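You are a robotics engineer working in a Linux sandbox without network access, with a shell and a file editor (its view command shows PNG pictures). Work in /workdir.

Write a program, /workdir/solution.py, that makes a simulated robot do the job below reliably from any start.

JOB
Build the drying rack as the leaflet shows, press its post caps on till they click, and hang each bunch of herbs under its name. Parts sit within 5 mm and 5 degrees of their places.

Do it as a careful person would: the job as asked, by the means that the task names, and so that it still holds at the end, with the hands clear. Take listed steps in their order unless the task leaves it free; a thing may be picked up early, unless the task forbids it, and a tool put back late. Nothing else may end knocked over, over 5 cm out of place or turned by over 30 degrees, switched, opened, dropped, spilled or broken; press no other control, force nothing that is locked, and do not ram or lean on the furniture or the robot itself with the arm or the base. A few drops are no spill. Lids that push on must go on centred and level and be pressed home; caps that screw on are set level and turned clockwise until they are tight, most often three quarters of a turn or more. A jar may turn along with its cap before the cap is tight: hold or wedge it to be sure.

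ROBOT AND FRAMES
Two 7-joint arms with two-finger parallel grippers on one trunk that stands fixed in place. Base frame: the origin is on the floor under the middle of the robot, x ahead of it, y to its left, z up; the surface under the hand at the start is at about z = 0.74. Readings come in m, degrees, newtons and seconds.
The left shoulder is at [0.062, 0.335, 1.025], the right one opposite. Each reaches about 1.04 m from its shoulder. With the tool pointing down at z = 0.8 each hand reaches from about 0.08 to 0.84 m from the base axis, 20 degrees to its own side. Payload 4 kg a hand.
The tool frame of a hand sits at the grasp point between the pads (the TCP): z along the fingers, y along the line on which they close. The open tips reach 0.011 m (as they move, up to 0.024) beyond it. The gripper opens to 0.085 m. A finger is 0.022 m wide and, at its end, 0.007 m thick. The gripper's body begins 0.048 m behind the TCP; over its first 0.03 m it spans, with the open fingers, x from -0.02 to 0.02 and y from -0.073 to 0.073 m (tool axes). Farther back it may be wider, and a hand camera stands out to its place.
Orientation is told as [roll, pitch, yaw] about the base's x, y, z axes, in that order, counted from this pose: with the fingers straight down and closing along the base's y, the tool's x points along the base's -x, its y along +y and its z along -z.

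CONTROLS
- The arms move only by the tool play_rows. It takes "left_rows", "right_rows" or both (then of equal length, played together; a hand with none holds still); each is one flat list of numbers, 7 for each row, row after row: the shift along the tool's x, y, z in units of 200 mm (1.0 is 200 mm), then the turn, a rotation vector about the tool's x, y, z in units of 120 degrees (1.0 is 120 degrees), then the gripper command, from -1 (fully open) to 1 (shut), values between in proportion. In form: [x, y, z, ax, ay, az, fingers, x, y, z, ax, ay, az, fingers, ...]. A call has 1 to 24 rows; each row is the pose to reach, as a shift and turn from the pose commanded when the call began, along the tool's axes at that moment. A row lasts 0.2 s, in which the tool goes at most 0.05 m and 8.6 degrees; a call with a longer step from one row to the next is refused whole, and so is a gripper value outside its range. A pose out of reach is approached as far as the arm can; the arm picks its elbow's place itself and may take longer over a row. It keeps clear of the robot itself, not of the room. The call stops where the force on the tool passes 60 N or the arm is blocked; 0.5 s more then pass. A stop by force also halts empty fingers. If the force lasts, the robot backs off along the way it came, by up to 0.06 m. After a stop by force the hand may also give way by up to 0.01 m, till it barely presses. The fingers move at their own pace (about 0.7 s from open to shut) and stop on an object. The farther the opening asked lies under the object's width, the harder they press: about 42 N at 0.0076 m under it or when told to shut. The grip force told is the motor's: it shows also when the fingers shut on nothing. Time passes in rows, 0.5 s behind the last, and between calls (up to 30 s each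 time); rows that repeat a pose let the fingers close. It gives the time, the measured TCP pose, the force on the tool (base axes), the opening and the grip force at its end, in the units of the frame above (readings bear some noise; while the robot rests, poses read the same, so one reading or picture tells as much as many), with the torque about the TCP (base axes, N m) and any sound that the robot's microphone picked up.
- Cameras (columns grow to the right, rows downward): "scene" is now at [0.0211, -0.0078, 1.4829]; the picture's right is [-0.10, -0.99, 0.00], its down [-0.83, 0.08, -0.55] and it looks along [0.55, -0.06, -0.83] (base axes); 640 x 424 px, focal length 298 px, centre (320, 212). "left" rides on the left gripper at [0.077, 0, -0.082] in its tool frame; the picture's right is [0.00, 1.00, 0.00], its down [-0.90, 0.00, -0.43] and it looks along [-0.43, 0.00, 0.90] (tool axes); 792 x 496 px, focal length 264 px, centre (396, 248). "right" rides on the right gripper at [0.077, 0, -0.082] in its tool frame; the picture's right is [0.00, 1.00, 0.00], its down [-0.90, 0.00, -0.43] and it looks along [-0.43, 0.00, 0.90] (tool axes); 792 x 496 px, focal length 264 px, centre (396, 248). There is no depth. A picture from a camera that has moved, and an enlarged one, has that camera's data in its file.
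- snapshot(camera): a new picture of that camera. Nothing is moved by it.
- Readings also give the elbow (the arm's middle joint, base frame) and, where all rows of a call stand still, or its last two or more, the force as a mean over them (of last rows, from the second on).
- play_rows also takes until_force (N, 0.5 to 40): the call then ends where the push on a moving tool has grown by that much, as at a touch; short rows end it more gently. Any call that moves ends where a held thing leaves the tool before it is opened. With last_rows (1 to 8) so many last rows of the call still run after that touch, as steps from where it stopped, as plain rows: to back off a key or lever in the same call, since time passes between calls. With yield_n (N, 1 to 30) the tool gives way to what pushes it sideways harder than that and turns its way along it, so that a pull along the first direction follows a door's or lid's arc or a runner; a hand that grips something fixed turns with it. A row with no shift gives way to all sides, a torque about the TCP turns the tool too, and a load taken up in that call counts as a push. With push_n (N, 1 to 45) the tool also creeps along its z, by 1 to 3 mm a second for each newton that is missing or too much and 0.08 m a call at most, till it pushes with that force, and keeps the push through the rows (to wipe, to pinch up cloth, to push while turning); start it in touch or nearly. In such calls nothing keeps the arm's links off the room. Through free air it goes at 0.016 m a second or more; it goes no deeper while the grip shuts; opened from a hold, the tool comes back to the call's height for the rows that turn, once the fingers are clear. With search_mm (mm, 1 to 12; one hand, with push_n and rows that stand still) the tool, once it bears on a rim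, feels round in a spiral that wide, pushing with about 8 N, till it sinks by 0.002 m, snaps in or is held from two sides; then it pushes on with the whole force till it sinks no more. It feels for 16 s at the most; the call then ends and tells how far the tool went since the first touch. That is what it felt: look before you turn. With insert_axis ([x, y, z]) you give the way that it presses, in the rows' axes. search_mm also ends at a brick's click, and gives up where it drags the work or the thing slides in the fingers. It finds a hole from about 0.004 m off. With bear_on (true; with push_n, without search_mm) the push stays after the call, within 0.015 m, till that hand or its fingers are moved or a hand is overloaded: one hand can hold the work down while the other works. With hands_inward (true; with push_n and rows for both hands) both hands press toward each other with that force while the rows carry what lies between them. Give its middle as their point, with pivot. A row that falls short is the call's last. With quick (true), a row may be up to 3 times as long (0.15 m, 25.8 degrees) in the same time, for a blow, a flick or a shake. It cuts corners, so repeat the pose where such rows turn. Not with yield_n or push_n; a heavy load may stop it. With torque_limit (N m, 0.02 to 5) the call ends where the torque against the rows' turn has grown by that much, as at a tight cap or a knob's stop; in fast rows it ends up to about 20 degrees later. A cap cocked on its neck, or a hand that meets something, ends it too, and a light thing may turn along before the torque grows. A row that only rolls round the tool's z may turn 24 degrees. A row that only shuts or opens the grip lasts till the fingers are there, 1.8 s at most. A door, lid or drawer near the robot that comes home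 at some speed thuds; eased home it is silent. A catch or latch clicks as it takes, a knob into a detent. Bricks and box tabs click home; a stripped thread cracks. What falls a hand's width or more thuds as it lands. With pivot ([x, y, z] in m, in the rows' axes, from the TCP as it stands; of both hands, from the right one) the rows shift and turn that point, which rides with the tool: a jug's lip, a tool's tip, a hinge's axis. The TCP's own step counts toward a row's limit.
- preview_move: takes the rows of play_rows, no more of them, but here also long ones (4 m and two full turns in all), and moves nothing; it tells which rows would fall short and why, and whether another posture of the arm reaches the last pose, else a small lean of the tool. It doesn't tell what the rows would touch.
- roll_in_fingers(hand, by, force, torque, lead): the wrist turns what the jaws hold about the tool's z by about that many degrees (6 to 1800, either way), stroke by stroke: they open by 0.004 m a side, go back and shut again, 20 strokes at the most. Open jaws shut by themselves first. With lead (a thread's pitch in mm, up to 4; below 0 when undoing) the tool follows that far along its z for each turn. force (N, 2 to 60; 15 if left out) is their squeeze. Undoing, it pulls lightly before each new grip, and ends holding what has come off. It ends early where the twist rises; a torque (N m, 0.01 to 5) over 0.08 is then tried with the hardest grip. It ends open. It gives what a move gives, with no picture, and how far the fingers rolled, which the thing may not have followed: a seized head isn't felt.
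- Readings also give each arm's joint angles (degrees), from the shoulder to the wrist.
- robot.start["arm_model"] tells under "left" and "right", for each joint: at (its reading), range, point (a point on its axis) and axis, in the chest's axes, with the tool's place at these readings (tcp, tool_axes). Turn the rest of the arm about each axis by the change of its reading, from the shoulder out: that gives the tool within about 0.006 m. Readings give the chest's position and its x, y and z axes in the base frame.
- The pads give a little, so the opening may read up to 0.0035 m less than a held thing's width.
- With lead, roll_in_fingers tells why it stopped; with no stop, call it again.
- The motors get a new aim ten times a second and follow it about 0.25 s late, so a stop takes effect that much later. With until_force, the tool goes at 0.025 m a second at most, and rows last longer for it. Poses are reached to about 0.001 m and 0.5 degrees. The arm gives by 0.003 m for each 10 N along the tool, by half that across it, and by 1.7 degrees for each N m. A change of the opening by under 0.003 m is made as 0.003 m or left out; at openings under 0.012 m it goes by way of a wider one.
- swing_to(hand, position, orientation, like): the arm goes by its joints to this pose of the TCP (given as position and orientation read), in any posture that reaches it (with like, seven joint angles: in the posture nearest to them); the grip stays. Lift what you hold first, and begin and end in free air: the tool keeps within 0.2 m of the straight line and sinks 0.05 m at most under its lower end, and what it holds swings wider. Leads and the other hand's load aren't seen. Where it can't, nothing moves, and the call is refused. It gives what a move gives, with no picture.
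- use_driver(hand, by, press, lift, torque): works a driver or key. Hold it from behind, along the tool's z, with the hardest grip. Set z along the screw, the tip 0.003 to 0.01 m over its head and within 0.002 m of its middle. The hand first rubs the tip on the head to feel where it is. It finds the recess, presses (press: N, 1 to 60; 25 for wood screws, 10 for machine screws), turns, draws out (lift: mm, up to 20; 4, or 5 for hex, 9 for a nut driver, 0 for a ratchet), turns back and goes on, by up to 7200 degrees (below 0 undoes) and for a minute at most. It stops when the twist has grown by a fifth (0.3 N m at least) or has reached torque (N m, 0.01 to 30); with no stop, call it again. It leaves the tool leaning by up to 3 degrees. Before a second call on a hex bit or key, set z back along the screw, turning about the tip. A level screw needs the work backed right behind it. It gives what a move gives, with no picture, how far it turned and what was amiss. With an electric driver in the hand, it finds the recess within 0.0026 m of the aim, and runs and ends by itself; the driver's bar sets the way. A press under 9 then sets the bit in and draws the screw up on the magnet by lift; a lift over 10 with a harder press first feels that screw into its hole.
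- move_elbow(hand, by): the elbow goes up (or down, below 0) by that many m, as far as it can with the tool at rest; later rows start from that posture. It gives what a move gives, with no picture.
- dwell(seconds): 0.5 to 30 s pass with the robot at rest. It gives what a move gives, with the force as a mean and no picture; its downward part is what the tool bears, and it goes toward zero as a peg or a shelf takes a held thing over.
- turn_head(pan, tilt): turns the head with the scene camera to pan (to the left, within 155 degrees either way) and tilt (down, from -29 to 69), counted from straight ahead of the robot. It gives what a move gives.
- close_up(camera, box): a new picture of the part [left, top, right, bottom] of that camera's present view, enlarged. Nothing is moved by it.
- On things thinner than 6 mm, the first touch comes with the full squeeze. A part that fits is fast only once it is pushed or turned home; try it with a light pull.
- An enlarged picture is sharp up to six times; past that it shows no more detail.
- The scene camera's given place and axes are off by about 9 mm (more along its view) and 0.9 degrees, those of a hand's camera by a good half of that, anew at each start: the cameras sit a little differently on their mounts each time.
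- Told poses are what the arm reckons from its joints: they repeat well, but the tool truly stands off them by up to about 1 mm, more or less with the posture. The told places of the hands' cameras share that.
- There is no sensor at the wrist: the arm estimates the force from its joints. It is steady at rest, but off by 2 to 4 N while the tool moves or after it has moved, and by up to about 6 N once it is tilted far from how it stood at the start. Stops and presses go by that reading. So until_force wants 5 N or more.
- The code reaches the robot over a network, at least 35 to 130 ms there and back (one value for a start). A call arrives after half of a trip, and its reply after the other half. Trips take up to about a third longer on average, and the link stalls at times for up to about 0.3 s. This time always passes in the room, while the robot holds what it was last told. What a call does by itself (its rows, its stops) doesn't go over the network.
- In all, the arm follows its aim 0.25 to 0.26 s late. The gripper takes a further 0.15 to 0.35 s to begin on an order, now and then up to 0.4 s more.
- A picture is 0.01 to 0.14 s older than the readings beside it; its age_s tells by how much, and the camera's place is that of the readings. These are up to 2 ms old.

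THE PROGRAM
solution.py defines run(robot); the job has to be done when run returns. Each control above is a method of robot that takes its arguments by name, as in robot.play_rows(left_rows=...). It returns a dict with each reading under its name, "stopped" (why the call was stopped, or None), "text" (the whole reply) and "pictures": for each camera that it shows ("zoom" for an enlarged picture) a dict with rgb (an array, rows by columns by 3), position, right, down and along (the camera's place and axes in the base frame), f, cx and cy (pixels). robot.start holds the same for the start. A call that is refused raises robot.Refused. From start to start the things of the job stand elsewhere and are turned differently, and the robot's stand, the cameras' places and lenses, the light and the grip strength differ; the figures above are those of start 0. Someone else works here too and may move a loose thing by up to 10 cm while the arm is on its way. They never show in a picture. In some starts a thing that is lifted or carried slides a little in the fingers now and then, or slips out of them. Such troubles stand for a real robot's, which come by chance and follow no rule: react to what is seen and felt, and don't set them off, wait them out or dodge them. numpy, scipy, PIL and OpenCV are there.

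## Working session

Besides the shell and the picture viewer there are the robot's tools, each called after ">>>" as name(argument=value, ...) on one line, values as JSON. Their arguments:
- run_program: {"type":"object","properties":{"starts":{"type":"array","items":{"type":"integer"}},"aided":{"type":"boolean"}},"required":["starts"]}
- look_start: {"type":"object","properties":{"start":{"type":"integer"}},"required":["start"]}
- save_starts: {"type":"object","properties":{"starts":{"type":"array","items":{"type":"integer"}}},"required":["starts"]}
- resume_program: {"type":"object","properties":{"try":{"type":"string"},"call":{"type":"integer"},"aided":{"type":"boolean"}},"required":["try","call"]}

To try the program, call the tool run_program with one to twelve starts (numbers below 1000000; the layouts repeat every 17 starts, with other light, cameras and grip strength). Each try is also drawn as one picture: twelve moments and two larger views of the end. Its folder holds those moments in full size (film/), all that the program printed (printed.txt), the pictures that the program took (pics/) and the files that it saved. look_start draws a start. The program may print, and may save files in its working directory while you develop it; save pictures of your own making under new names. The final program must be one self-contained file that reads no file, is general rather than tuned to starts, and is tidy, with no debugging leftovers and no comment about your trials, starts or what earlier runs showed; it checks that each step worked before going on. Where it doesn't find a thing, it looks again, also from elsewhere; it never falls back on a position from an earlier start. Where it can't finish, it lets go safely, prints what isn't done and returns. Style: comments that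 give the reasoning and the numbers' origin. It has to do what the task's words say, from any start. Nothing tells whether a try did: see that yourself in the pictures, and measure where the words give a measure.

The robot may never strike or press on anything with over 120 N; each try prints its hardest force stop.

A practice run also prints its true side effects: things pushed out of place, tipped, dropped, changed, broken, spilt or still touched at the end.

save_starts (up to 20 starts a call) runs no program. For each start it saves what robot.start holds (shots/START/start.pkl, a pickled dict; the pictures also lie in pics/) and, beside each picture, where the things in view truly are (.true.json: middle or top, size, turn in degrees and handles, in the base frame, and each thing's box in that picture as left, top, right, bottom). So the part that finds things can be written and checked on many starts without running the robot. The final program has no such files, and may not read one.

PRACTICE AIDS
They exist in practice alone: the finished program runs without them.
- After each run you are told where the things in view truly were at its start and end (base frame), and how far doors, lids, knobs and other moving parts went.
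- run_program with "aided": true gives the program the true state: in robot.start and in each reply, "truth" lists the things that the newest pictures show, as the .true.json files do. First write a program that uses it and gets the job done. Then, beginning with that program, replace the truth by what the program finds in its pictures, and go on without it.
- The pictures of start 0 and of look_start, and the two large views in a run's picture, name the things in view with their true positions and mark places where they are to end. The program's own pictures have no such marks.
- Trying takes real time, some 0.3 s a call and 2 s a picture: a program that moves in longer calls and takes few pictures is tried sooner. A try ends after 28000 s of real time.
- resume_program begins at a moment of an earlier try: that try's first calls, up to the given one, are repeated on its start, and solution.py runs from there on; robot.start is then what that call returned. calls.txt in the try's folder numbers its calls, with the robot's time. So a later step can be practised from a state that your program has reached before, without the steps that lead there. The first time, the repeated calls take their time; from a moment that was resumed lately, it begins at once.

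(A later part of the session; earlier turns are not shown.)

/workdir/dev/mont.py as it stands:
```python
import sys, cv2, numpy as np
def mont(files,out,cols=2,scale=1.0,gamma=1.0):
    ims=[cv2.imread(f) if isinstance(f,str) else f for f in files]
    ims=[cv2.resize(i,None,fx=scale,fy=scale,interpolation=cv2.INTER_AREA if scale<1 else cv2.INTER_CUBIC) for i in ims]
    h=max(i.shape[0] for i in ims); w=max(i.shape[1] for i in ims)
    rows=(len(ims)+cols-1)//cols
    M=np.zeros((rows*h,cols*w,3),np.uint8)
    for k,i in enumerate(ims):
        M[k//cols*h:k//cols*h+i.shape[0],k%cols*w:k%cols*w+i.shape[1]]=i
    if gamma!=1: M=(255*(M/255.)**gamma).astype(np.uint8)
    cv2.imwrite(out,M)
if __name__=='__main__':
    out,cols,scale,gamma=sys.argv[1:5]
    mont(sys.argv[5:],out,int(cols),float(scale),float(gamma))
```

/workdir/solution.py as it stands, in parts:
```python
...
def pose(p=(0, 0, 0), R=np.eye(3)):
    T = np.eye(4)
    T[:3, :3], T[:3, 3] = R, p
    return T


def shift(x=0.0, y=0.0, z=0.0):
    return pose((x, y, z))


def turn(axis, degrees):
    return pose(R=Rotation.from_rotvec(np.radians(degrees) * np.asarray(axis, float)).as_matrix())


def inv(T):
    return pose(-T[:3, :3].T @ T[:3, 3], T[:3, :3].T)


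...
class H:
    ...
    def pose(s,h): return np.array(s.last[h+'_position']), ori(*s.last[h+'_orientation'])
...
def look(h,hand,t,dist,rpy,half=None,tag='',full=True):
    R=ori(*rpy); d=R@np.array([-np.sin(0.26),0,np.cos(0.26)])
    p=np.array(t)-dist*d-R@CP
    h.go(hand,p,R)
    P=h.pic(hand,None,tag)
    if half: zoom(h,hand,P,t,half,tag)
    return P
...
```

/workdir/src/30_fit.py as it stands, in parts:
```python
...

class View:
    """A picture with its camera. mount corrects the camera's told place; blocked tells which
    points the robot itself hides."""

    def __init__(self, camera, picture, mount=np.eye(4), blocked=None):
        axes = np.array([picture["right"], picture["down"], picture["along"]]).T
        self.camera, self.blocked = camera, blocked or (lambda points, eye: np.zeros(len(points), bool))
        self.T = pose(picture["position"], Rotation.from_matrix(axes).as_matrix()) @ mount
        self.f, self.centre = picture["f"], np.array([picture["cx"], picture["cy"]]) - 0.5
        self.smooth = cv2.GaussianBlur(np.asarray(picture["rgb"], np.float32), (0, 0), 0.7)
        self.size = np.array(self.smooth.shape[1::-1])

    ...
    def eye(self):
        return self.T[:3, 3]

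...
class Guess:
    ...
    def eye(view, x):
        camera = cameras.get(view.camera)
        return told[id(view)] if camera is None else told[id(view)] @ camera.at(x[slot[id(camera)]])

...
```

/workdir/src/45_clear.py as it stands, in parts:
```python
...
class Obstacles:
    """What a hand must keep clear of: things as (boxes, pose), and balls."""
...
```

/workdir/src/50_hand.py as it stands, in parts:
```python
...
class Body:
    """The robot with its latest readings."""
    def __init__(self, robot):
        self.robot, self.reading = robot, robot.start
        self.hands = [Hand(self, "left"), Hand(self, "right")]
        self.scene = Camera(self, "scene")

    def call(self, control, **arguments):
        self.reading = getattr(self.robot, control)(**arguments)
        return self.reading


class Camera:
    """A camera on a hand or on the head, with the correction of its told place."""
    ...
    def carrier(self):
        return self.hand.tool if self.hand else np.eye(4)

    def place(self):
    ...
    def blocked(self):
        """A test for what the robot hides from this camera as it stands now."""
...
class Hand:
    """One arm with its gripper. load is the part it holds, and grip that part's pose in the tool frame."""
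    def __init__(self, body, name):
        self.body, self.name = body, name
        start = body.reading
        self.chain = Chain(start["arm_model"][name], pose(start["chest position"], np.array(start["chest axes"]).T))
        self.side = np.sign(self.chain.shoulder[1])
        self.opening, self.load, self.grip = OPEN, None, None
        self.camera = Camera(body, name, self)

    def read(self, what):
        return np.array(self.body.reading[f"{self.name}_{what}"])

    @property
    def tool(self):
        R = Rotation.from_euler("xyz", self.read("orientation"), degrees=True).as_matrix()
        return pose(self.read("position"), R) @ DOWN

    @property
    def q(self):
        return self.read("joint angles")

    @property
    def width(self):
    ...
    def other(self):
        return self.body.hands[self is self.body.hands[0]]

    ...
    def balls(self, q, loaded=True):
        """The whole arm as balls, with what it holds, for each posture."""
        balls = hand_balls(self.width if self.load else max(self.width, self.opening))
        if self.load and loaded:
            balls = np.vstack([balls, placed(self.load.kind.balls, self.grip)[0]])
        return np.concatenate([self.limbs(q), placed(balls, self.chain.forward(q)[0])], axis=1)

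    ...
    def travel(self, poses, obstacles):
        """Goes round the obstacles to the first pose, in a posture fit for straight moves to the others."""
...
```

```bash
cd /workdir; cat > dev/build.py <<'E'
"""build.py clean | dev [extra.py]"""
import sys,glob,re
src=''.join(open(f).read() for f in sorted(glob.glob('/workdir/src/[0-9]*.py')))
if sys.argv[1]=='clean':
    src=''.join(l for l in src.splitlines(True) if not l.rstrip().endswith('# dev')).rstrip()+'\n'
    assert 'note(' not in src
else:
    for f in sys.argv[2:]: src+='\n\n'+open(f).read()
    src+='\n\n'+open('/workdir/dev/tail.py').read()
compile(src,'solution.py','exec')
open('/workdir/solution.py','w').write(src); print(len(src.splitlines()),'lines')
E
cat > dev/tail.py <<'E'
import pickle as _pk, time as _tm, traceback as _tb
np.set_printoptions(suppress=True,precision=2,linewidth=200)
_L=[]
def note(*a):
    t=_L[-1][2]['time'] if _L else 0
    print(f'[{len(_L)} {t:.0f}s]',*[round(float(x),2) if isinstance(x,(float,np.floating)) else x for x in a],flush=True)
def _light(r):
    r=dict(r); r['pictures']={k:{a:b for a,b in p.items() if a!='rgb'} for k,p in r.get('pictures',{}).items()}; return r
class _Proxy:
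    def __init__(s,robot): s._r=robot; s.start=robot.start; s.Refused=robot.Refused
    def __getattr__(s,name):
        def f(**kw):
            try: r=getattr(s._r,name)(**kw)
            except s.Refused as e:
                _L.append((name,kw,dict(time=_L[-1][2]['time'] if _L else 0,refused=str(e)))); raise
            _L.append((name,kw,_light(r))); return r
        return f
_run=run
def run(robot):
    t0=_tm.time(); c0=_tm.process_time()
    try: _run(_Proxy(robot))
    except Exception: print(_tb.format_exc())
    finally:
        _pk.dump((_light(robot.start),_L),open('log.pkl','wb'))
        print('real',round(_tm.time()-t0),'cpu',round(_tm.process_time()-c0),'calls',len(_L),'pics',sum(bool(l[2].get('pictures')) for l in _L),'sim',_L[-1][2]['time'] if _L else 0)
E
cat > dev/x_survey.py <<'E'
def overlook(hand, x, y, z, yaw=0):
    R = turn(Z, 180 + yaw) @ DOWN @ turn(Y, 25.5)
    return shift(x, y, z) @ R @ pose(-hand.camera.told[:3, 3])
def run(robot):
    body=Body(robot); L,R=body.hands
    room=[(np.array([[(0.2,-1,0),(1.5,1,0.79)],[(0.72,-1,0),(1.5,0.1,1.0)],[(0.95,-1,0),(1.5,1,2)],[(-0.2,-0.42,0),(0.13,0.42,0.89)],[(-0.1,-0.08,0),(0.08,0.08,1.6)]]),np.eye(4))]
    def to(h,T): h.travel([T],Obstacles(room,h.other.balls(h.other.q)[0]))
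    body.call('turn_head',pan=0,tilt=48)
    to(R,overlook(R,0.52,-0.42,1.16,-15)); R.camera.look()
    to(L,overlook(L,0.66,0.02,1.16,15)); L.camera.look()
    to(L,overlook(L,0.56,0.33,1.16,0)); L.camera.look()
    to(R,overlook(R,0.68,-0.2,1.16,10)); R.camera.look()
    for h in (L,R): to(h,shift(0.33,0.6*h.side,1.08)@turn(Z,180+45*h.side)@DOWN)
    body.scene.look()
    body.call('close_up',camera='scene',box=[213,130,427,272])
    r=robot.preview_move(left_rows=[0,0,0.5,0,0,0,0,5,0,0.5,0,0,0,0]); print({k:v for k,v in r.items() if k in('text','stopped')}, list(r))
    try: print(len(open('/workdir/dev/build.py').read()))
    except Exception as e: print(e)
E
python3 dev/build.py dev dev/x_survey.py
```

```text
1184 lines
```

>>> run_program(starts=[1,5,7,9,10,11,12,13,16])

```text
start 1: the program crashed; ended at 8 s after 4 calls; force stops 0; side effects: none; picture: runs/008_start1/film.png
truly, at the start (base frame, m): rack base middle [0.574, -0.055, 0.757], turned -98.0 degrees; rack post middle [0.28, -0.065, 0.75], turned 92.0 degrees; drying screen middle [0.418, 0.188, 0.748], turned 0.0 degrees; wooden key middle [0.343, -0.523, 0.746], turned -57.0 degrees; wooden key middle [0.601, -0.583, 0.746], turned -46.0 degrees; rack post middle [0.339, -0.03, 0.75], turned 83.0 degrees; drying screen middle [0.453, 0.351, 0.748], turned -3.0 degrees; wooden key middle [0.527, -0.503, 0.746], turned 166.0 degrees; wooden key middle [0.647, -0.469, 0.746], turned -157.0 degrees; lavender bunch middle [0.532, -0.322, 0.752], turned -84.0 degrees; marigold bunch middle [0.354, -0.268, 0.752], turned -88.0 degrees; mint bunch middle [0.552, -0.396, 0.752], turned -87.0 degrees; rose bunch middle [0.374, -0.429, 0.752], turned -57.0 degrees; chamomile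 bunch middle [0.495, -0.258, 0.752], turned -93.0 degrees; cornflower bunch middle [0.34, -0.337, 0.752], turned -92.0 degrees; peg rail middle [0.424, -0.048, 0.749], turned -94.0 degrees
truly, at the end (base frame, m): rack base middle [0.574, -0.055, 0.757], turned -98.0 degrees; rack post middle [0.28, -0.065, 0.75], turned 92.0 degrees; drying screen middle [0.418, 0.188, 0.748], turned 0.0 degrees; wooden key middle [0.343, -0.523, 0.746], turned -57.0 degrees; wooden key middle [0.601, -0.583, 0.746], turned -46.0 degrees; rack post middle [0.339, -0.03, 0.75], turned 83.0 degrees; drying screen middle [0.453, 0.351, 0.748], turned -3.0 degrees; wooden key middle [0.527, -0.503, 0.746], turned 166.0 degrees; wooden key middle [0.647, -0.469, 0.746], turned -157.0 degrees; lavender bunch middle [0.532, -0.322, 0.752], turned -84.0 degrees; marigold bunch middle [0.354, -0.268, 0.752], turned -88.0 degrees; mint bunch middle [0.552, -0.396, 0.752], turned -87.0 degrees; rose bunch middle [0.374, -0.429, 0.752], turned -57.0 degrees; chamomile bunch middle [0.495, -0.258, 0.752], turned -93.0 degrees; cornflower bunch middle [0.34, -0.337, 0.752], turned -92.0 degrees; peg rail middle [0.424, -0.048, 0.749], turned -94.0 degrees
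[1 1s] rows right 2 to [  6.02   0.72  15.49 110.33   3.19  43.61  -7.37] strain 0.0 0.0
Traceback (most recent call last):
  File "solution.py", line 1180, in run
    try: _run(_Proxy(robot))
         ~~~~^^^^^^^^^^^^^^^
  File "solution.py", line 1148, in run
    to(R,overlook(R,0.52,-0.42,1.16,-15)); R.camera.look()
                                           ~~~~~~~~~~~~~^^
  File "solution.py", line 959, in look
    return View(self, reply["pictures"]["zoom" if box else self.name], self.mount, self.blocked())
                                                                                   ~~~~~~~~~~~~^^
  File "solution.py", line 963, in blocked
    balls = np.vstack([h.limbs(h.q)[0] if h is self.hand else h.balls(h.q, False)[0] for h in self.body.hands])
                                                                      ^^^
  File "solution.py", line 991, in q
    return self.read("joint angles")
           ~~~~~~~~~^^^^^^^^^^^^^^^^
  File "solution.py", line 982, in read
    return np.array(self.body.reading[f"{self.name}_{what}"])
                    ~~~~~~~~~~~~~~~~~^^^^^^^^^^^^^^^^^^^^^^^
KeyError: 'left_joint angles'

Traceback (most recent call last):
  File "solution.py", line 1184, in run
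    print('real',round(_tm.time()-t0),'cpu',round(_tm.process_time()-c0),'calls',len(_L),'pics',sum(bool(l[2].get('pictures')) for l in _L),'sim',_L[-1][2]['time'] if _L else 0)
                                                                                                                                                  ~~~~~~~~~^^^^^^^^
KeyError: 'time'

start 5: the program crashed; ended at 9 s after 4 calls; force stops 0; side effects: none; picture: runs/008_start5/film.png
truly, at the start (base frame, m): rack base middle [0.794, 0.055, 0.757], turned -81.0 degrees; rack post middle [0.497, 0.096, 0.75], turned 90.0 degrees; drying screen middle [0.683, 0.297, 0.748], turned 1.0 degrees; wooden key middle [0.644, -0.309, 0.746], turned -155.0 degrees; wooden key middle [0.587, -0.453, 0.746], turned -8.0 degrees; rack post middle [0.548, 0.023, 0.75], turned 95.0 degrees; drying screen middle [0.663, 0.413, 0.748], turned 0.0 degrees; wooden key middle [0.837, -0.387, 0.746], turned -78.0 degrees; wooden key middle [0.741, -0.394, 0.746], turned -86.0 degrees; lavender bunch middle [0.772, -0.228, 0.752], turned -84.0 degrees; marigold bunch middle [0.555, -0.171, 0.752], turned -87.0 degrees; mint bunch middle [0.76, -0.282, 0.752], turned -90.0 degrees; rose bunch middle [0.542, -0.322, 0.752], turned -119.0 degrees; chamomile bunch middle [0.724, -0.166, 0.752], turned -94.0 degrees; cornflower bunch middle [0.595, -0.229, 0.752], turned -84.0 degrees; peg rail middle [0.641, 0.032, 0.749], turned -90.0 degrees
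truly, at the end (base frame, m): rack base middle [0.794, 0.055, 0.757], turned -81.0 degrees; rack post middle [0.497, 0.096, 0.75], turned 90.0 degrees; drying screen middle [0.683, 0.297, 0.748], turned 1.0 degrees; wooden key middle [0.644, -0.309, 0.746], turned -155.0 degrees; wooden key middle [0.587, -0.453, 0.746], turned -8.0 degrees; rack post middle [0.548, 0.023, 0.75], turned 95.0 degrees; drying screen middle [0.663, 0.413, 0.748], turned 0.0 degrees; wooden key middle [0.837, -0.387, 0.746], turned -78.0 degrees; wooden key middle [0.741, -0.394, 0.746], turned -86.0 degrees; lavender bunch middle [0.772, -0.228, 0.752], turned -84.0 degrees; marigold bunch middle [0.555, -0.171, 0.752], turned -87.0 degrees; mint bunch middle [0.76, -0.282, 0.752], turned -90.0 degrees; rose bunch middle [0.542, -0.322, 0.752], turned -119.0 degrees; chamomile bunch middle [0.724, -0.166, 0.752], turned -94.0 degrees; cornflower bunch middle [0.595, -0.229, 0.752], turned -84.0 degrees; peg rail middle [0.641, 0.032, 0.749], turned -90.0 degrees
[1 1s] rows right 2 to [-118.7   -11.39  -95.04  108.29  -19.4    46.35   16.45] strain 0.0 0.0
Traceback (most recent call last):
  File "solution.py", line 1180, in run
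    try: _run(_Proxy(robot))
         ~~~~^^^^^^^^^^^^^^^
  File "solution.py", line 1148, in run
    to(R,overlook(R,0.52,-0.42,1.16,-15)); R.camera.look()
                                           ~~~~~~~~~~~~~^^
  File "solution.py", line 959, in look
    return View(self, reply["pictures"]["zoom" if box else self.name], self.mount, self.blocked())
                                                                                   ~~~~~~~~~~~~^^
  File "solution.py", line 963, in blocked
    balls = np.vstack([h.limbs(h.q)[0] if h is self.hand else h.balls(h.q, False)[0] for h in self.body.hands])
                                                                      ^^^
  File "solution.py", line 991, in q
    return self.read("joint angles")
           ~~~~~~~~~^^^^^^^^^^^^^^^^
  File "solution.py", line 982, in read
    return np.array(self.body.reading[f"{self.name}_{what}"])
                    ~~~~~~~~~~~~~~~~~^^^^^^^^^^^^^^^^^^^^^^^
KeyError: 'left_joint angles'

Traceback (most recent call last):
  File "solution.py", line 1184, in run
    print('real',round(_tm.time()-t0),'cpu',round(_tm.process_time()-c0),'calls',len(_L),'pics',sum(bool(l[2].get('pictures')) for l in _L),'sim',_L[-1][2]['time'] if _L else 0)
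                                                                                                                                                  ~~~~~~~~~^^^^^^^^
KeyError: 'time'

start 7: the program crashed; ended at 9 s after 4 calls; force stops 0; side effects: none; picture: runs/008_start7/film.png
truly, at the start (base frame, m): rack base middle [0.712, -0.009, 0.757], turned -93.0 degrees; rack post middle [0.448, -0.012, 0.75], turned 92.0 degrees; drying screen middle [0.676, 0.234, 0.748], turned -177.0 degrees; wooden key middle [0.531, -0.484, 0.746], turned -10.0 degrees; wooden key middle [0.724, -0.531, 0.746], turned 138.0 degrees; rack post middle [0.493, -0.018, 0.75], turned 90.0 degrees; drying screen middle [0.62, 0.381, 0.748], turned 5.0 degrees; wooden key middle [0.464, -0.464, 0.746], turned 127.0 degrees; wooden key middle [0.639, -0.445, 0.746], turned -131.0 degrees; lavender bunch middle [0.682, -0.267, 0.752], turned -91.0 degrees; marigold bunch middle [0.525, -0.212, 0.752], turned -91.0 degrees; mint bunch middle [0.666, -0.355, 0.752], turned -98.0 degrees; rose bunch middle [0.506, -0.35, 0.752], turned -92.0 degrees; chamomile bunch middle [0.684, -0.215, 0.752], turned -87.0 degrees; cornflower bunch middle [0.541, -0.295, 0.752], turned -92.0 degrees; peg rail middle [0.576, -0.014, 0.749], turned -91.0 degrees
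truly, at the end (base frame, m): rack base middle [0.712, -0.009, 0.757], turned -93.0 degrees; rack post middle [0.448, -0.012, 0.75], turned 92.0 degrees; drying screen middle [0.676, 0.234, 0.748], turned -177.0 degrees; wooden key middle [0.531, -0.484, 0.746], turned -10.0 degrees; wooden key middle [0.724, -0.531, 0.746], turned 138.0 degrees; rack post middle [0.493, -0.018, 0.75], turned 90.0 degrees; drying screen middle [0.62, 0.381, 0.748], turned 5.0 degrees; wooden key middle [0.464, -0.464, 0.746], turned 127.0 degrees; wooden key middle [0.639, -0.445, 0.746], turned -131.0 degrees; lavender bunch middle [0.682, -0.267, 0.752], turned -91.0 degrees; marigold bunch middle [0.525, -0.212, 0.752], turned -91.0 degrees; mint bunch middle [0.666, -0.355, 0.752], turned -98.0 degrees; rose bunch middle [0.506, -0.35, 0.752], turned -92.0 degrees; chamomile bunch middle [0.684, -0.215, 0.752], turned -87.0 degrees; cornflower bunch middle [0.541, -0.295, 0.752], turned -92.0 degrees; peg rail middle [0.576, -0.014, 0.749], turned -91.0 degrees
[1 1s] rows right 2 to [ 47.59  -0.34  57.51 111.22   3.54  43.59  -7.02] strain 0.0 0.0
Traceback (most recent call last):
  File "solution.py", line 1180, in run
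    try: _run(_Proxy(robot))
         ~~~~^^^^^^^^^^^^^^^
  File "solution.py", line 1148, in run
    to(R,overlook(R,0.52,-0.42,1.16,-15)); R.camera.look()
                                           ~~~~~~~~~~~~~^^
  File "solution.py", line 959, in look
    return View(self, reply["pictures"]["zoom" if box else self.name], self.mount, self.blocked())
                                                                                   ~~~~~~~~~~~~^^
  File "solution.py", line 963, in blocked
    balls = np.vstack([h.limbs(h.q)[0] if h is self.hand else h.balls(h.q, False)[0] for h in self.body.hands])
                                                                      ^^^
  File "solution.py", line 991, in q
    return self.read("joint angles")
           ~~~~~~~~~^^^^^^^^^^^^^^^^
  File "solution.py", line 982, in read
    return np.array(self.body.reading[f"{self.name}_{what}"])
                    ~~~~~~~~~~~~~~~~~^^^^^^^^^^^^^^^^^^^^^^^
KeyError: 'left_joint angles'

Traceback (most recent call last):
  File "solution.py", line 1184, in run
    print('real',round(_tm.time()-t0),'cpu',round(_tm.process_time()-c0),'calls',len(_L),'pics',sum(bool(l[2].get('pictures')) for l in _L),'sim',_L[-1][2]['time'] if _L else 0)
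                                                                                                                                                  ~~~~~~~~~^^^^^^^^
KeyError: 'time'

start 9: the program crashed; ended at 8 s after 4 calls; force stops 0; side effects: none; picture: runs/008_start9/film.png
truly, at the start (base frame, m): rack base middle [0.711, 0.079, 0.757], turned -3.0 degrees; rack post middle [0.341, 0.03, 0.75], turned 87.0 degrees; drying screen middle [0.47, 0.237, 0.748], turned -4.0 degrees; wooden key middle [0.517, -0.451, 0.746], turned 164.0 degrees; wooden key middle [0.365, -0.48, 0.746], turned 140.0 degrees; rack post middle [0.391, 0.006, 0.75], turned 88.0 degrees; drying screen middle [0.483, 0.357, 0.748], turned 0.0 degrees; wooden key middle [0.363, -0.411, 0.746], turned -98.0 degrees; wooden key middle [0.618, -0.414, 0.746], turned -70.0 degrees; lavender bunch middle [0.568, -0.263, 0.752], turned -90.0 degrees; marigold bunch middle [0.445, -0.193, 0.752], turned -89.0 degrees; mint bunch middle [0.571, -0.337, 0.752], turned -91.0 degrees; rose bunch middle [0.384, -0.341, 0.752], turned -98.0 degrees; chamomile bunch middle [0.601, -0.183, 0.752], turned -109.0 degrees; cornflower bunch middle [0.404, -0.261, 0.752], turned -100.0 degrees; peg rail middle [0.483, 0.013, 0.749], turned -91.0 degrees
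truly, at the end (base frame, m): rack base middle [0.711, 0.079, 0.757], turned -3.0 degrees; rack post middle [0.341, 0.03, 0.75], turned 87.0 degrees; drying screen middle [0.47, 0.237, 0.748], turned -4.0 degrees; wooden key middle [0.517, -0.451, 0.746], turned 164.0 degrees; wooden key middle [0.365, -0.48, 0.746], turned 140.0 degrees; rack post middle [0.391, 0.006, 0.75], turned 88.0 degrees; drying screen middle [0.483, 0.357, 0.748], turned 0.0 degrees; wooden key middle [0.363, -0.411, 0.746], turned -98.0 degrees; wooden key middle [0.618, -0.414, 0.746], turned -70.0 degrees; lavender bunch middle [0.568, -0.263, 0.752], turned -90.0 degrees; marigold bunch middle [0.445, -0.193, 0.752], turned -89.0 degrees; mint bunch middle [0.571, -0.337, 0.752], turned -91.0 degrees; rose bunch middle [0.384, -0.341, 0.752], turned -98.0 degrees; chamomile bunch middle [0.601, -0.183, 0.752], turned -109.0 degrees; cornflower bunch middle [0.404, -0.261, 0.752], turned -100.0 degrees; peg rail middle [0.483, 0.013, 0.749], turned -91.0 degrees
[1 1s] rows right 2 to [ 19.09   0.49  28.64 110.57   3.09  43.64  -7.26] strain 0.0 0.0
Traceback (most recent call last):
  File "solution.py", line 1180, in run
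    try: _run(_Proxy(robot))
         ~~~~^^^^^^^^^^^^^^^
  File "solution.py", line 1148, in run
    to(R,overlook(R,0.52,-0.42,1.16,-15)); R.camera.look()
                                           ~~~~~~~~~~~~~^^
  File "solution.py", line 959, in look
    return View(self, reply["pictures"]["zoom" if box else self.name], self.mount, self.blocked())
                                                                                   ~~~~~~~~~~~~^^
  File "solution.py", line 963, in blocked
    balls = np.vstack([h.limbs(h.q)[0] if h is self.hand else h.balls(h.q, False)[0] for h in self.body.hands])
                                                                      ^^^
  File "solution.py", line 991, in q
    return self.read("joint angles")
           ~~~~~~~~~^^^^^^^^^^^^^^^^
  File "solution.py", line 982, in read
    return np.array(self.body.reading[f"{self.name}_{what}"])
                    ~~~~~~~~~~~~~~~~~^^^^^^^^^^^^^^^^^^^^^^^
KeyError: 'left_joint angles'

Traceback (most recent call last):
  File "solution.py", line 1184, in run
    print('real',round(_tm.time()-t0),'cpu',round(_tm.process_time()-c0),'calls',len(_L),'pics',sum(bool(l[2].get('pictures')) for l in _L),'sim',_L[-1][2]['time'] if _L else 0)
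                                                                                                                                                  ~~~~~~~~~^^^^^^^^
KeyError: 'time'

start 10: the program crashed; ended at 9 s after 4 calls; force stops 0; side effects: none; picture: runs/008_start10/film.png
truly, at the start (base frame, m): rack base middle [0.705, -0.02, 0.757], turned 166.0 degrees; rack post middle [0.339, -0.08, 0.75], turned 94.0 degrees; drying screen middle [0.478, 0.17, 0.748], turned 5.0 degrees; wooden key middle [0.39, -0.575, 0.746], turned 140.0 degrees; wooden key middle [0.362, -0.451, 0.746], turned -45.0 degrees; rack post middle [0.391, -0.038, 0.75], turned 93.0 degrees; drying screen middle [0.525, 0.305, 0.748], turned -2.0 degrees; wooden key middle [0.599, -0.481, 0.746], turned -96.0 degrees; wooden key middle [0.492, -0.499, 0.746], turned 34.0 degrees; lavender bunch middle [0.603, -0.326, 0.752], turned -80.0 degrees; marigold bunch middle [0.415, -0.262, 0.752], turned -102.0 degrees; mint bunch middle [0.67, -0.413, 0.752], turned -76.0 degrees; rose bunch middle [0.488, -0.389, 0.752], turned -92.0 degrees; chamomile bunch middle [0.599, -0.248, 0.752], turned -88.0 degrees; cornflower bunch middle [0.416, -0.332, 0.752], turned -83.0 degrees; peg rail middle [0.582, -0.159, 0.749], turned 0.0 degrees
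truly, at the end (base frame, m): rack base middle [0.705, -0.02, 0.757], turned 166.0 degrees; rack post middle [0.339, -0.08, 0.75], turned 94.0 degrees; drying screen middle [0.478, 0.17, 0.748], turned 5.0 degrees; wooden key middle [0.39, -0.575, 0.746], turned 140.0 degrees; wooden key middle [0.362, -0.451, 0.746], turned -45.0 degrees; rack post middle [0.391, -0.038, 0.75], turned 93.0 degrees; drying screen middle [0.525, 0.305, 0.748], turned -2.0 degrees; wooden key middle [0.599, -0.481, 0.746], turned -96.0 degrees; wooden key middle [0.492, -0.499, 0.746], turned 34.0 degrees; lavender bunch middle [0.603, -0.326, 0.752], turned -80.0 degrees; marigold bunch middle [0.415, -0.262, 0.752], turned -102.0 degrees; mint bunch middle [0.67, -0.413, 0.752], turned -76.0 degrees; rose bunch middle [0.488, -0.389, 0.752], turned -92.0 degrees; chamomile bunch middle [0.599, -0.248, 0.752], turned -88.0 degrees; cornflower bunch middle [0.416, -0.332, 0.752], turned -83.0 degrees; peg rail middle [0.582, -0.159, 0.749], turned 0.0 degrees
[1 1s] rows right 2 to [ 46.93  -0.38  56.78 111.3    3.63  43.55  -7.15] strain 0.0 0.0
Traceback (most recent call last):
  File "solution.py", line 1180, in run
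    try: _run(_Proxy(robot))
         ~~~~^^^^^^^^^^^^^^^
  File "solution.py", line 1148, in run
    to(R,overlook(R,0.52,-0.42,1.16,-15)); R.camera.look()
                                           ~~~~~~~~~~~~~^^
  File "solution.py", line 959, in look
    return View(self, reply["pictures"]["zoom" if box else self.name], self.mount, self.blocked())
                                                                                   ~~~~~~~~~~~~^^
  File "solution.py", line 963, in blocked
    balls = np.vstack([h.limbs(h.q)[0] if h is self.hand else h.balls(h.q, False)[0] for h in self.body.hands])
                                                                      ^^^
  File "solution.py", line 991, in q
    return self.read("joint angles")
           ~~~~~~~~~^^^^^^^^^^^^^^^^
  File "solution.py", line 982, in read
    return np.array(self.body.reading[f"{self.name}_{what}"])
                    ~~~~~~~~~~~~~~~~~^^^^^^^^^^^^^^^^^^^^^^^
KeyError: 'left_joint angles'

Traceback (most recent call last):
  File "solution.py", line 1184, in run
    print('real',round(_tm.time()-t0),'cpu',round(_tm.process_time()-c0),'calls',len(_L),'pics',sum(bool(l[2].get('pictures')) for l in _L),'sim',_L[-1][2]['time'] if _L else 0)
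                                                                                                                                                  ~~~~~~~~~^^^^^^^^
KeyError: 'time'

start 11: the program crashed; ended at 8 s after 4 calls; force stops 0; side effects: none; picture: runs/008_start11/film.png
truly, at the start (base frame, m): rack base middle [0.734, -0.001, 0.757], turned -14.0 degrees; rack post middle [0.361, -0.019, 0.75], turned 92.0 degrees; drying screen middle [0.484, 0.183, 0.748], turned 2.0 degrees; wooden key middle [0.355, -0.547, 0.746], turned 40.0 degrees; wooden key middle [0.561, -0.563, 0.746], turned -30.0 degrees; rack post middle [0.403, -0.05, 0.75], turned 90.0 degrees; drying screen middle [0.504, 0.307, 0.748], turned -1.0 degrees; wooden key middle [0.634, -0.52, 0.746], turned -176.0 degrees; wooden key middle [0.456, -0.519, 0.746], turned 134.0 degrees; lavender bunch middle [0.637, -0.328, 0.752], turned -90.0 degrees; marigold bunch middle [0.425, -0.25, 0.752], turned -91.0 degrees; mint bunch middle [0.644, -0.419, 0.752], turned -85.0 degrees; rose bunch middle [0.439, -0.371, 0.752], turned -89.0 degrees; chamomile bunch middle [0.657, -0.199, 0.752], turned -122.0 degrees; cornflower bunch middle [0.422, -0.314, 0.752], turned -88.0 degrees; peg rail middle [0.492, -0.041, 0.749], turned 80.0 degrees
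truly, at the end (base frame, m): rack base middle [0.734, -0.001, 0.757], turned -14.0 degrees; rack post middle [0.361, -0.019, 0.75], turned 92.0 degrees; drying screen middle [0.484, 0.183, 0.748], turned 2.0 degrees; wooden key middle [0.355, -0.547, 0.746], turned 40.0 degrees; wooden key middle [0.561, -0.563, 0.746], turned -30.0 degrees; rack post middle [0.403, -0.05, 0.75], turned 90.0 degrees; drying screen middle [0.504, 0.307, 0.748], turned -1.0 degrees; wooden key middle [0.634, -0.52, 0.746], turned -176.0 degrees; wooden key middle [0.456, -0.519, 0.746], turned 134.0 degrees; lavender bunch middle [0.637, -0.328, 0.752], turned -90.0 degrees; marigold bunch middle [0.425, -0.25, 0.752], turned -91.0 degrees; mint bunch middle [0.644, -0.419, 0.752], turned -85.0 degrees; rose bunch middle [0.439, -0.371, 0.752], turned -89.0 degrees; chamomile bunch middle [0.657, -0.199, 0.752], turned -122.0 degrees; cornflower bunch middle [0.422, -0.314, 0.752], turned -88.0 degrees; peg rail middle [0.492, -0.041, 0.749], turned 80.0 degrees
[1 1s] rows right 2 to [ 37.08  -0.11  46.78 111.13   3.41  43.59  -7.21] strain 0.0 0.0
Traceback (most recent call last):
  File "solution.py", line 1180, in run
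    try: _run(_Proxy(robot))
         ~~~~^^^^^^^^^^^^^^^
  File "solution.py", line 1148, in run
    to(R,overlook(R,0.52,-0.42,1.16,-15)); R.camera.look()
                                           ~~~~~~~~~~~~~^^
  File "solution.py", line 959, in look
    return View(self, reply["pictures"]["zoom" if box else self.name], self.mount, self.blocked())
                                                                                   ~~~~~~~~~~~~^^
  File "solution.py", line 963, in blocked
    balls = np.vstack([h.limbs(h.q)[0] if h is self.hand else h.balls(h.q, False)[0] for h in self.body.hands])
                                                                      ^^^
  File "solution.py", line 991, in q
    return self.read("joint angles")
           ~~~~~~~~~^^^^^^^^^^^^^^^^
  File "solution.py", line 982, in read
    return np.array(self.body.reading[f"{self.name}_{what}"])
                    ~~~~~~~~~~~~~~~~~^^^^^^^^^^^^^^^^^^^^^^^
KeyError: 'left_joint angles'

Traceback (most recent call last):
  File "solution.py", line 1184, in run
    print('real',round(_tm.time()-t0),'cpu',round(_tm.process_time()-c0),'calls',len(_L),'pics',sum(bool(l[2].get('pictures')) for l in _L),'sim',_L[-1][2]['time'] if _L else 0)
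                                                                                                                                                  ~~~~~~~~~^^^^^^^^
KeyError: 'time'

start 12: the program crashed; ended at 9 s after 4 calls; force stops 0; side effects: none; picture: runs/008_start12/film.png
truly, at the start (base frame, m): rack base middle [0.774, 0.092, 0.757], turned -88.0 degrees; rack post middle [0.498, 0.105, 0.75], turned 82.0 degrees; drying screen middle [0.666, 0.349, 0.748], turned 0.0 degrees; wooden key middle [0.631, -0.373, 0.746], turned -143.0 degrees; wooden key middle [0.705, -0.352, 0.746], turned -5.0 degrees; rack post middle [0.553, 0.1, 0.75], turned 90.0 degrees; drying screen middle [0.655, 0.459, 0.748], turned 0.0 degrees; wooden key middle [0.567, -0.407, 0.746], turned 175.0 degrees; wooden key middle [0.597, -0.295, 0.746], turned 109.0 degrees; lavender bunch middle [0.743, -0.178, 0.752], turned -83.0 degrees; marigold bunch middle [0.575, -0.111, 0.752], turned -97.0 degrees; mint bunch middle [0.79, -0.244, 0.752], turned -95.0 degrees; rose bunch middle [0.586, -0.23, 0.752], turned -91.0 degrees; chamomile bunch middle [0.724, -0.119, 0.752], turned -92.0 degrees; cornflower bunch middle [0.579, -0.171, 0.752], turned -87.0 degrees; peg rail middle [0.636, 0.105, 0.749], turned -80.0 degrees
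truly, at the end (base frame, m): rack base middle [0.774, 0.092, 0.757], turned -88.0 degrees; rack post middle [0.498, 0.105, 0.75], turned 82.0 degrees; drying screen middle [0.666, 0.349, 0.748], turned 0.0 degrees; wooden key middle [0.631, -0.373, 0.746], turned -143.0 degrees; wooden key middle [0.705, -0.352, 0.746], turned -5.0 degrees; rack post middle [0.553, 0.1, 0.75], turned 90.0 degrees; drying screen middle [0.655, 0.459, 0.748], turned 0.0 degrees; wooden key middle [0.567, -0.407, 0.746], turned 175.0 degrees; wooden key middle [0.597, -0.295, 0.746], turned 109.0 degrees; lavender bunch middle [0.743, -0.178, 0.752], turned -83.0 degrees; marigold bunch middle [0.575, -0.111, 0.752], turned -97.0 degrees; mint bunch middle [0.79, -0.244, 0.752], turned -95.0 degrees; rose bunch middle [0.586, -0.23, 0.752], turned -91.0 degrees; chamomile bunch middle [0.724, -0.119, 0.752], turned -92.0 degrees; cornflower bunch middle [0.579, -0.171, 0.752], turned -87.0 degrees; peg rail middle [0.636, 0.105, 0.749], turned -80.0 degrees
[1 1s] rows right 2 to [-23.49   1.59 -14.77 109.52   4.43  43.66  -8.69] strain 0.0 0.0
Traceback (most recent call last):
  File "solution.py", line 1180, in run
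    try: _run(_Proxy(robot))
         ~~~~^^^^^^^^^^^^^^^
  File "solution.py", line 1148, in run
    to(R,overlook(R,0.52,-0.42,1.16,-15)); R.camera.look()
                                           ~~~~~~~~~~~~~^^
  File "solution.py", line 959, in look
    return View(self, reply["pictures"]["zoom" if box else self.name], self.mount, self.blocked())
                                                                                   ~~~~~~~~~~~~^^
  File "solution.py", line 963, in blocked
    balls = np.vstack([h.limbs(h.q)[0] if h is self.hand else h.balls(h.q, False)[0] for h in self.body.hands])
                                                                      ^^^
  File "solution.py", line 991, in q
    return self.read("joint angles")
           ~~~~~~~~~^^^^^^^^^^^^^^^^
  File "solution.py", line 982, in read
    return np.array(self.body.reading[f"{self.name}_{what}"])
                    ~~~~~~~~~~~~~~~~~^^^^^^^^^^^^^^^^^^^^^^^
KeyError: 'left_joint angles'

Traceback (most recent call last):
  File "solution.py", line 1184, in run
    print('real',round(_tm.time()-t0),'cpu',round(_tm.process_time()-c0),'calls',len(_L),'pics',sum(bool(l[2].get('pictures')) for l in _L),'sim',_L[-1][2]['time'] if _L else 0)
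                                                                                                                                                  ~~~~~~~~~^^^^^^^^
KeyError: 'time'

start 13: the program crashed; ended at 9 s after 4 calls; force stops 0; side effects: none; picture: runs/008_start13/film.png
truly, at the start (base frame, m): rack base middle [0.693, 0.032, 0.757], turned -91.0 degrees; rack post middle [0.452, 0.041, 0.75], turned 92.0 degrees; drying screen middle [0.608, 0.284, 0.748], turned 6.0 degrees; wooden key middle [0.438, -0.294, 0.746], turned 7.0 degrees; wooden key middle [0.793, -0.114, 0.746], turned 174.0 degrees; rack post middle [0.503, 0.065, 0.75], turned 90.0 degrees; drying screen middle [0.573, 0.449, 0.748], turned -6.0 degrees; wooden key middle [0.473, -0.432, 0.746], turned 133.0 degrees; wooden key middle [0.778, -0.439, 0.746], turned 116.0 degrees; lavender bunch middle [0.703, -0.214, 0.752], turned -94.0 degrees; marigold bunch middle [0.52, -0.144, 0.752], turned -86.0 degrees; mint bunch middle [0.737, -0.293, 0.752], turned -75.0 degrees; rose bunch middle [0.569, -0.338, 0.752], turned -105.0 degrees; chamomile bunch middle [0.686, -0.16, 0.752], turned -90.0 degrees; cornflower bunch middle [0.553, -0.259, 0.752], turned -92.0 degrees; peg rail middle [0.569, 0.049, 0.749], turned -94.0 degrees
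truly, at the end (base frame, m): rack base middle [0.693, 0.032, 0.757], turned -91.0 degrees; rack post middle [0.452, 0.041, 0.75], turned 92.0 degrees; drying screen middle [0.608, 0.284, 0.748], turned 6.0 degrees; wooden key middle [0.438, -0.294, 0.746], turned 7.0 degrees; wooden key middle [0.793, -0.114, 0.746], turned 174.0 degrees; rack post middle [0.503, 0.065, 0.75], turned 90.0 degrees; drying screen middle [0.573, 0.449, 0.748], turned -6.0 degrees; wooden key middle [0.473, -0.432, 0.746], turned 133.0 degrees; wooden key middle [0.778, -0.439, 0.746], turned 116.0 degrees; lavender bunch middle [0.703, -0.214, 0.752], turned -94.0 degrees; marigold bunch middle [0.52, -0.144, 0.752], turned -86.0 degrees; mint bunch middle [0.737, -0.293, 0.752], turned -75.0 degrees; rose bunch middle [0.569, -0.338, 0.752], turned -105.0 degrees; chamomile bunch middle [0.686, -0.16, 0.752], turned -90.0 degrees; cornflower bunch middle [0.553, -0.259, 0.752], turned -92.0 degrees; peg rail middle [0.569, 0.049, 0.749], turned -94.0 degrees
[1 1s] rows right 2 to [-35.96   1.98 -27.47 108.75   5.18  44.22  -9.19] strain 0.0 0.0
Traceback (most recent call last):
  File "solution.py", line 1180, in run
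    try: _run(_Proxy(robot))
         ~~~~^^^^^^^^^^^^^^^
  File "solution.py", line 1148, in run
    to(R,overlook(R,0.52,-0.42,1.16,-15)); R.camera.look()
                                           ~~~~~~~~~~~~~^^
  File "solution.py", line 959, in look
    return View(self, reply["pictures"]["zoom" if box else self.name], self.mount, self.blocked())
                                                                                   ~~~~~~~~~~~~^^
  File "solution.py", line 963, in blocked
    balls = np.vstack([h.limbs(h.q)[0] if h is self.hand else h.balls(h.q, False)[0] for h in self.body.hands])
                                                                      ^^^
  File "solution.py", line 991, in q
    return self.read("joint angles")
           ~~~~~~~~~^^^^^^^^^^^^^^^^
  File "solution.py", line 982, in read
    return np.array(self.body.reading[f"{self.name}_{what}"])
                    ~~~~~~~~~~~~~~~~~^^^^^^^^^^^^^^^^^^^^^^^
KeyError: 'left_joint angles'

Traceback (most recent call last):
  File "solution.py", line 1184, in run
    print('real',round(_tm.time()-t0),'cpu',round(_tm.process_time()-c0),'calls',len(_L),'pics',sum(bool(l[2].get('pictures')) for l in _L),'sim',_L[-1][2]['time'] if _L else 0)
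                                                                                                                                                  ~~~~~~~~~^^^^^^^^
KeyError: 'time'

start 16: the program crashed; ended at 8 s after 4 calls; force stops 0; side effects: none; picture: runs/008_start16/film.png
truly, at the start (base frame, m): rack base middle [0.849, -0.039, 0.757], turned -166.0 degrees; rack post middle [0.431, -0.09, 0.75], turned 91.0 degrees; drying screen middle [0.584, 0.196, 0.748], turned 1.0 degrees; wooden key middle [0.463, -0.477, 0.746], turned 129.0 degrees; wooden key middle [0.582, -0.586, 0.746], turned 14.0 degrees; rack post middle [0.482, -0.094, 0.75], turned 92.0 degrees; drying screen middle [0.605, 0.309, 0.748], turned 0.0 degrees; wooden key middle [0.596, -0.45, 0.746], turned -140.0 degrees; wooden key middle [0.708, -0.529, 0.746], turned 141.0 degrees; lavender bunch middle [0.708, -0.323, 0.752], turned -84.0 degrees; marigold bunch middle [0.522, -0.272, 0.752], turned -88.0 degrees; mint bunch middle [0.722, -0.431, 0.752], turned -92.0 degrees; rose bunch middle [0.562, -0.374, 0.752], turned -93.0 degrees; chamomile bunch middle [0.667, -0.261, 0.752], turned -91.0 degrees; cornflower bunch middle [0.521, -0.322, 0.752], turned -90.0 degrees; peg rail middle [0.606, -0.032, 0.749], turned -85.0 degrees
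truly, at the end (base frame, m): rack base middle [0.849, -0.039, 0.757], turned -166.0 degrees; rack post middle [0.431, -0.09, 0.75], turned 91.0 degrees; drying screen middle [0.584, 0.196, 0.748], turned 1.0 degrees; wooden key middle [0.463, -0.477, 0.746], turned 129.0 degrees; wooden key middle [0.582, -0.586, 0.746], turned 14.0 degrees; rack post middle [0.482, -0.094, 0.75], turned 92.0 degrees; drying screen middle [0.605, 0.309, 0.748], turned 0.0 degrees; wooden key middle [0.596, -0.45, 0.746], turned -140.0 degrees; wooden key middle [0.708, -0.529, 0.746], turned 141.0 degrees; lavender bunch middle [0.708, -0.323, 0.752], turned -84.0 degrees; marigold bunch middle [0.522, -0.272, 0.752], turned -88.0 degrees; mint bunch middle [0.722, -0.431, 0.752], turned -92.0 degrees; rose bunch middle [0.562, -0.374, 0.752], turned -93.0 degrees; chamomile bunch middle [0.667, -0.261, 0.752], turned -91.0 degrees; cornflower bunch middle [0.521, -0.322, 0.752], turned -90.0 degrees; peg rail middle [0.606, -0.032, 0.749], turned -85.0 degrees
[1 1s] rows right 2 to [ 22.02   0.4   31.72 110.66   3.03  43.64  -7.06] strain 0.0 0.0
Traceback (most recent call last):
  File "solution.py", line 1180, in run
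    try: _run(_Proxy(robot))
         ~~~~^^^^^^^^^^^^^^^
  File "solution.py", line 1148, in run
    to(R,overlook(R,0.52,-0.42,1.16,-15)); R.camera.look()
                                           ~~~~~~~~~~~~~^^
  File "solution.py", line 959, in look
    return View(self, reply["pictures"]["zoom" if box else self.name], self.mount, self.blocked())
                                                                                   ~~~~~~~~~~~~^^
  File "solution.py", line 963, in blocked
    balls = np.vstack([h.limbs(h.q)[0] if h is self.hand else h.balls(h.q, False)[0] for h in self.body.hands])
                                                                      ^^^
  File "solution.py", line 991, in q
    return self.read("joint angles")
           ~~~~~~~~~^^^^^^^^^^^^^^^^
  File "solution.py", line 982, in read
    return np.array(self.body.reading[f"{self.name}_{what}"])
                    ~~~~~~~~~~~~~~~~~^^^^^^^^^^^^^^^^^^^^^^^
KeyError: 'left_joint angles'

Traceback (most recent call last):
  File "solution.py", line 1184, in run
    print('real',round(_tm.time()-t0),'cpu',round(_tm.process_time()-c0),'calls',len(_L),'pics',sum(bool(l[2].get('pictures')) for l in _L),'sim',_L[-1][2]['time'] if _L else 0)
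                                                                                                                                                  ~~~~~~~~~^^^^^^^^
KeyError: 'time'
```

```bash
cd /workdir; python3 - <<'E'
p='/workdir/src/50_hand.py'; s=open(p).read()
s=s.replace('''        self.reading = getattr(self.robot, control)(**arguments)
        return self.reading
''','''        reply = getattr(self.robot, control)(**arguments)
        if "time" in reply:  # a picture comes without readings
            self.reading = reply
            for hand in self.hands:
                hand.tool = hand.read_tool()
        return reply
''')
s=s.replace('''        return View(self, reply["pictures"]["zoom" if box else self.name], self.mount, self.blocked())
''','''        picture = reply["pictures"]["zoom" if box else self.name]
        if self.hand:  # the arm may have settled since its last reading
            self.hand.tool = camera_pose(picture) @ inv(self.told)
        return View(self, picture, self.mount, self.blocked())
''')
s=s.replace('''    @property
    def tool(self):
        R =''','''    def read_tool(self):
        R =''')
s=s.replace('''        self.camera = Camera(body, name, self)
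''','''        self.tool = self.read_tool()
        self.camera = Camera(body, name, self)
''')
s=s.replace('''        self.hands = [Hand(self, "left"), Hand(self, "right")]
        self.scene = Camera(self, "scene")
''','''        self.hands = [Hand(self, "left"), Hand(self, "right")]
        self.scene = Camera(self, "scene")
''')
s=s.replace('''        return self.hand.tool if self.hand else np.eye(4)
''','''        return self.hand.tool if self.hand else np.eye(4)
''')
s=s.replace('''            self.hand.tool = camera_pose(picture) @ inv(self.told)
''','''            self.hand.tool = camera_pose(picture) @ inv(self.told)
        else:
            self.told = camera_pose(picture)
''')
open(p,'w').write(s)
p='/workdir/src/30_fit.py'; s=open(p).read()
s=s.replace('''class View:''','''def camera_pose(picture):
    axes = np.array([picture["right"], picture["down"], picture["along"]]).T
    return pose(picture["position"], Rotation.from_matrix(axes).as_matrix())


class View:''')
s=s.replace('''        axes = np.array([picture["right"], picture["down"], picture["along"]]).T
        self.camera,''','''        self.camera,''').replace('''        self.T = pose(picture["position"], Rotation.from_matrix(axes).as_matrix()) @ mount''','''        self.T = camera_pose(picture) @ mount''')
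open(p,'w').write(s)
E
cat > dev/tail.py <<'E'
import pickle as _pk, time as _tm, traceback as _tb
np.set_printoptions(suppress=True,precision=2,linewidth=200)
_L=[]; _S={'t':0,'pics':0}; _F=open('notes.txt','w')
def note(*a):
    print(f'[{len(_L)} p{_S["pics"]} {_S["t"]:.0f}s]',*[round(float(x),2) if isinstance(x,(float,np.floating)) else x for x in a],file=_F,flush=True)
def _light(r):
    r=dict(r); r['pictures']={k:{a:b for a,b in p.items() if a!='rgb'} for k,p in r.get('pictures',{}).items()}; return r
class _Proxy:
    def __init__(s,robot): s._r=robot; s.start=robot.start; s.Refused=robot.Refused
    def __getattr__(s,name):
        def f(**kw):
            try: r=getattr(s._r,name)(**kw)
            except s.Refused as e:
                _L.append((name,kw,dict(refused=str(e)))); raise
            _S['t']=r.get('time',_S['t']); _S['pics']+=bool(r.get('pictures'))
            _L.append((name,kw,_light(r))); return r
        return f
_run=run
def run(robot):
    t0=_tm.time(); c0=_tm.process_time()
    try: _run(_Proxy(robot))
    except Exception: print(_tb.format_exc()[-700:])
    finally:
        _pk.dump((_light(robot.start),_L),open('log.pkl','wb'))
        print('real',round(_tm.time()-t0),'cpu',round(_tm.process_time()-c0),'calls',len(_L),_S)
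E
python3 - <<'E'
p='/workdir/dev/x_survey.py'; s=open(p).read()
s=s.replace("print({k:v for k,v in r.items() if k in('text','stopped')}, list(r))","note(r)").replace("try: print(","try: note(").replace("e: print(e)","e: note(e)")
open(p,'w').write(s)
E
python3 dev/build.py dev dev/x_survey.py
```

```text
1197 lines
```

>>> run_program(starts=[5])

```text
start 5: the program ran to its end; ended at 31 s after 17 calls; force stops 0; side effects: none; picture: runs/009_start5/film.png
truly, at the start (base frame, m): rack base middle [0.794, 0.055, 0.757], turned -81.0 degrees; rack post middle [0.497, 0.096, 0.75], turned 90.0 degrees; drying screen middle [0.683, 0.297, 0.748], turned 1.0 degrees; wooden key middle [0.644, -0.309, 0.746], turned -155.0 degrees; wooden key middle [0.587, -0.453, 0.746], turned -8.0 degrees; rack post middle [0.548, 0.023, 0.75], turned 95.0 degrees; drying screen middle [0.663, 0.413, 0.748], turned 0.0 degrees; wooden key middle [0.837, -0.387, 0.746], turned -78.0 degrees; wooden key middle [0.741, -0.394, 0.746], turned -86.0 degrees; lavender bunch middle [0.772, -0.228, 0.752], turned -84.0 degrees; marigold bunch middle [0.555, -0.171, 0.752], turned -87.0 degrees; mint bunch middle [0.76, -0.282, 0.752], turned -90.0 degrees; rose bunch middle [0.542, -0.322, 0.752], turned -119.0 degrees; chamomile bunch middle [0.724, -0.166, 0.752], turned -94.0 degrees; cornflower bunch middle [0.595, -0.229, 0.752], turned -84.0 degrees; peg rail middle [0.641, 0.032, 0.749], turned -90.0 degrees
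truly, at the end (base frame, m): rack base middle [0.794, 0.055, 0.757], turned -81.0 degrees; rack post middle [0.497, 0.096, 0.75], turned 90.0 degrees; drying screen middle [0.683, 0.297, 0.748], turned 1.0 degrees; wooden key middle [0.644, -0.309, 0.746], turned -155.0 degrees; wooden key middle [0.587, -0.453, 0.746], turned -8.0 degrees; rack post middle [0.548, 0.023, 0.75], turned 95.0 degrees; drying screen middle [0.663, 0.413, 0.748], turned 0.0 degrees; wooden key middle [0.837, -0.387, 0.746], turned -78.0 degrees; wooden key middle [0.741, -0.394, 0.746], turned -86.0 degrees; lavender bunch middle [0.772, -0.228, 0.752], turned -84.0 degrees; marigold bunch middle [0.555, -0.171, 0.752], turned -87.0 degrees; mint bunch middle [0.76, -0.282, 0.752], turned -90.0 degrees; rose bunch middle [0.542, -0.322, 0.752], turned -119.0 degrees; chamomile bunch middle [0.724, -0.166, 0.752], turned -94.0 degrees; cornflower bunch middle [0.595, -0.229, 0.752], turned -84.0 degrees; peg rail middle [0.641, 0.032, 0.749], turned -90.0 degrees
real 27 cpu 1 calls 17 {'t': 30.9, 'pics': 6}
```

```bash
cd /workdir; cat runs/009_start5/notes.txt | cut -c1-900; cat runs/009_start5/calls.txt | tr '\n' ';'; python3 dev/mont.py pics/m.png 2 1 0.9 $(ls runs/009_start5/pics/0[0-9][0-9]_*.png | grep -v 000_)
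```

```text
[1 p0 1s] rows right 2 to [-118.7   -11.39  -95.04  108.29  -19.4    46.35   16.45] strain 0.0 0.0
[4 p1 9s] rows left 2 to [ 42.11  36.34   7.1   59.1   16.7   69.38 -55.76] strain 0.08 0.06
[7 p2 17s] rows left 2 to [  3.68   5.1    4.33 105.35  -0.89  44.07   1.03] strain 0.0 0.0
[9 p3 20s] rows right 2 to [-133.81  -33.7  -116.86   80.73  -42.45   60.91   30.14] strain 0.11 0.02
[11 p4 23s] rows left 2 to [-22.95   9.9   27.09  90.1   -4.55  81.11   5.38] strain 0.0 0.0
[12 p4 26s] swing right 2 [-131.8  -35.7 -111.9   81.1  -46.4   62.5   32.5] to [-91.06  19.42 -63.47  87.9   17.43  83.46 -18.09] 0.0
[17 p6 31s] {'stopped': None, 'text': 'left hand would fall short: row 2 (row 2: joint 4 at its end (1 is at the shoulder); short by 0.694 m and 0.0 degrees; no clear posture reaches the last pose from here)', 'left hand would fall short': 'row 2 (row 2: joint 4 at its end (1 is at the shoulder); short by 0.694 m and 0.0 degrees; no clear posture reaches the last pose from here)', 'pictures': {}}
[17 p6 31s] 520
1 1.2 s turn_head;2 5.1 s play_rows;3 8.9 s play_rows;4 9.0 s snapshot;5 12.9 s play_rows;6 16.7 s play_rows;7 16.8 s snapshot;8 19.7 s play_rows;9 19.8 s snapshot;10 22.9 s play_rows;11 23.0 s snapshot;12 25.9 s play_rows;13 29.9 s swing_to;14 30.9 s play_rows;15 31.0 s snapshot;16 31.1 s close_up;17 31.2 s preview_move;
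```

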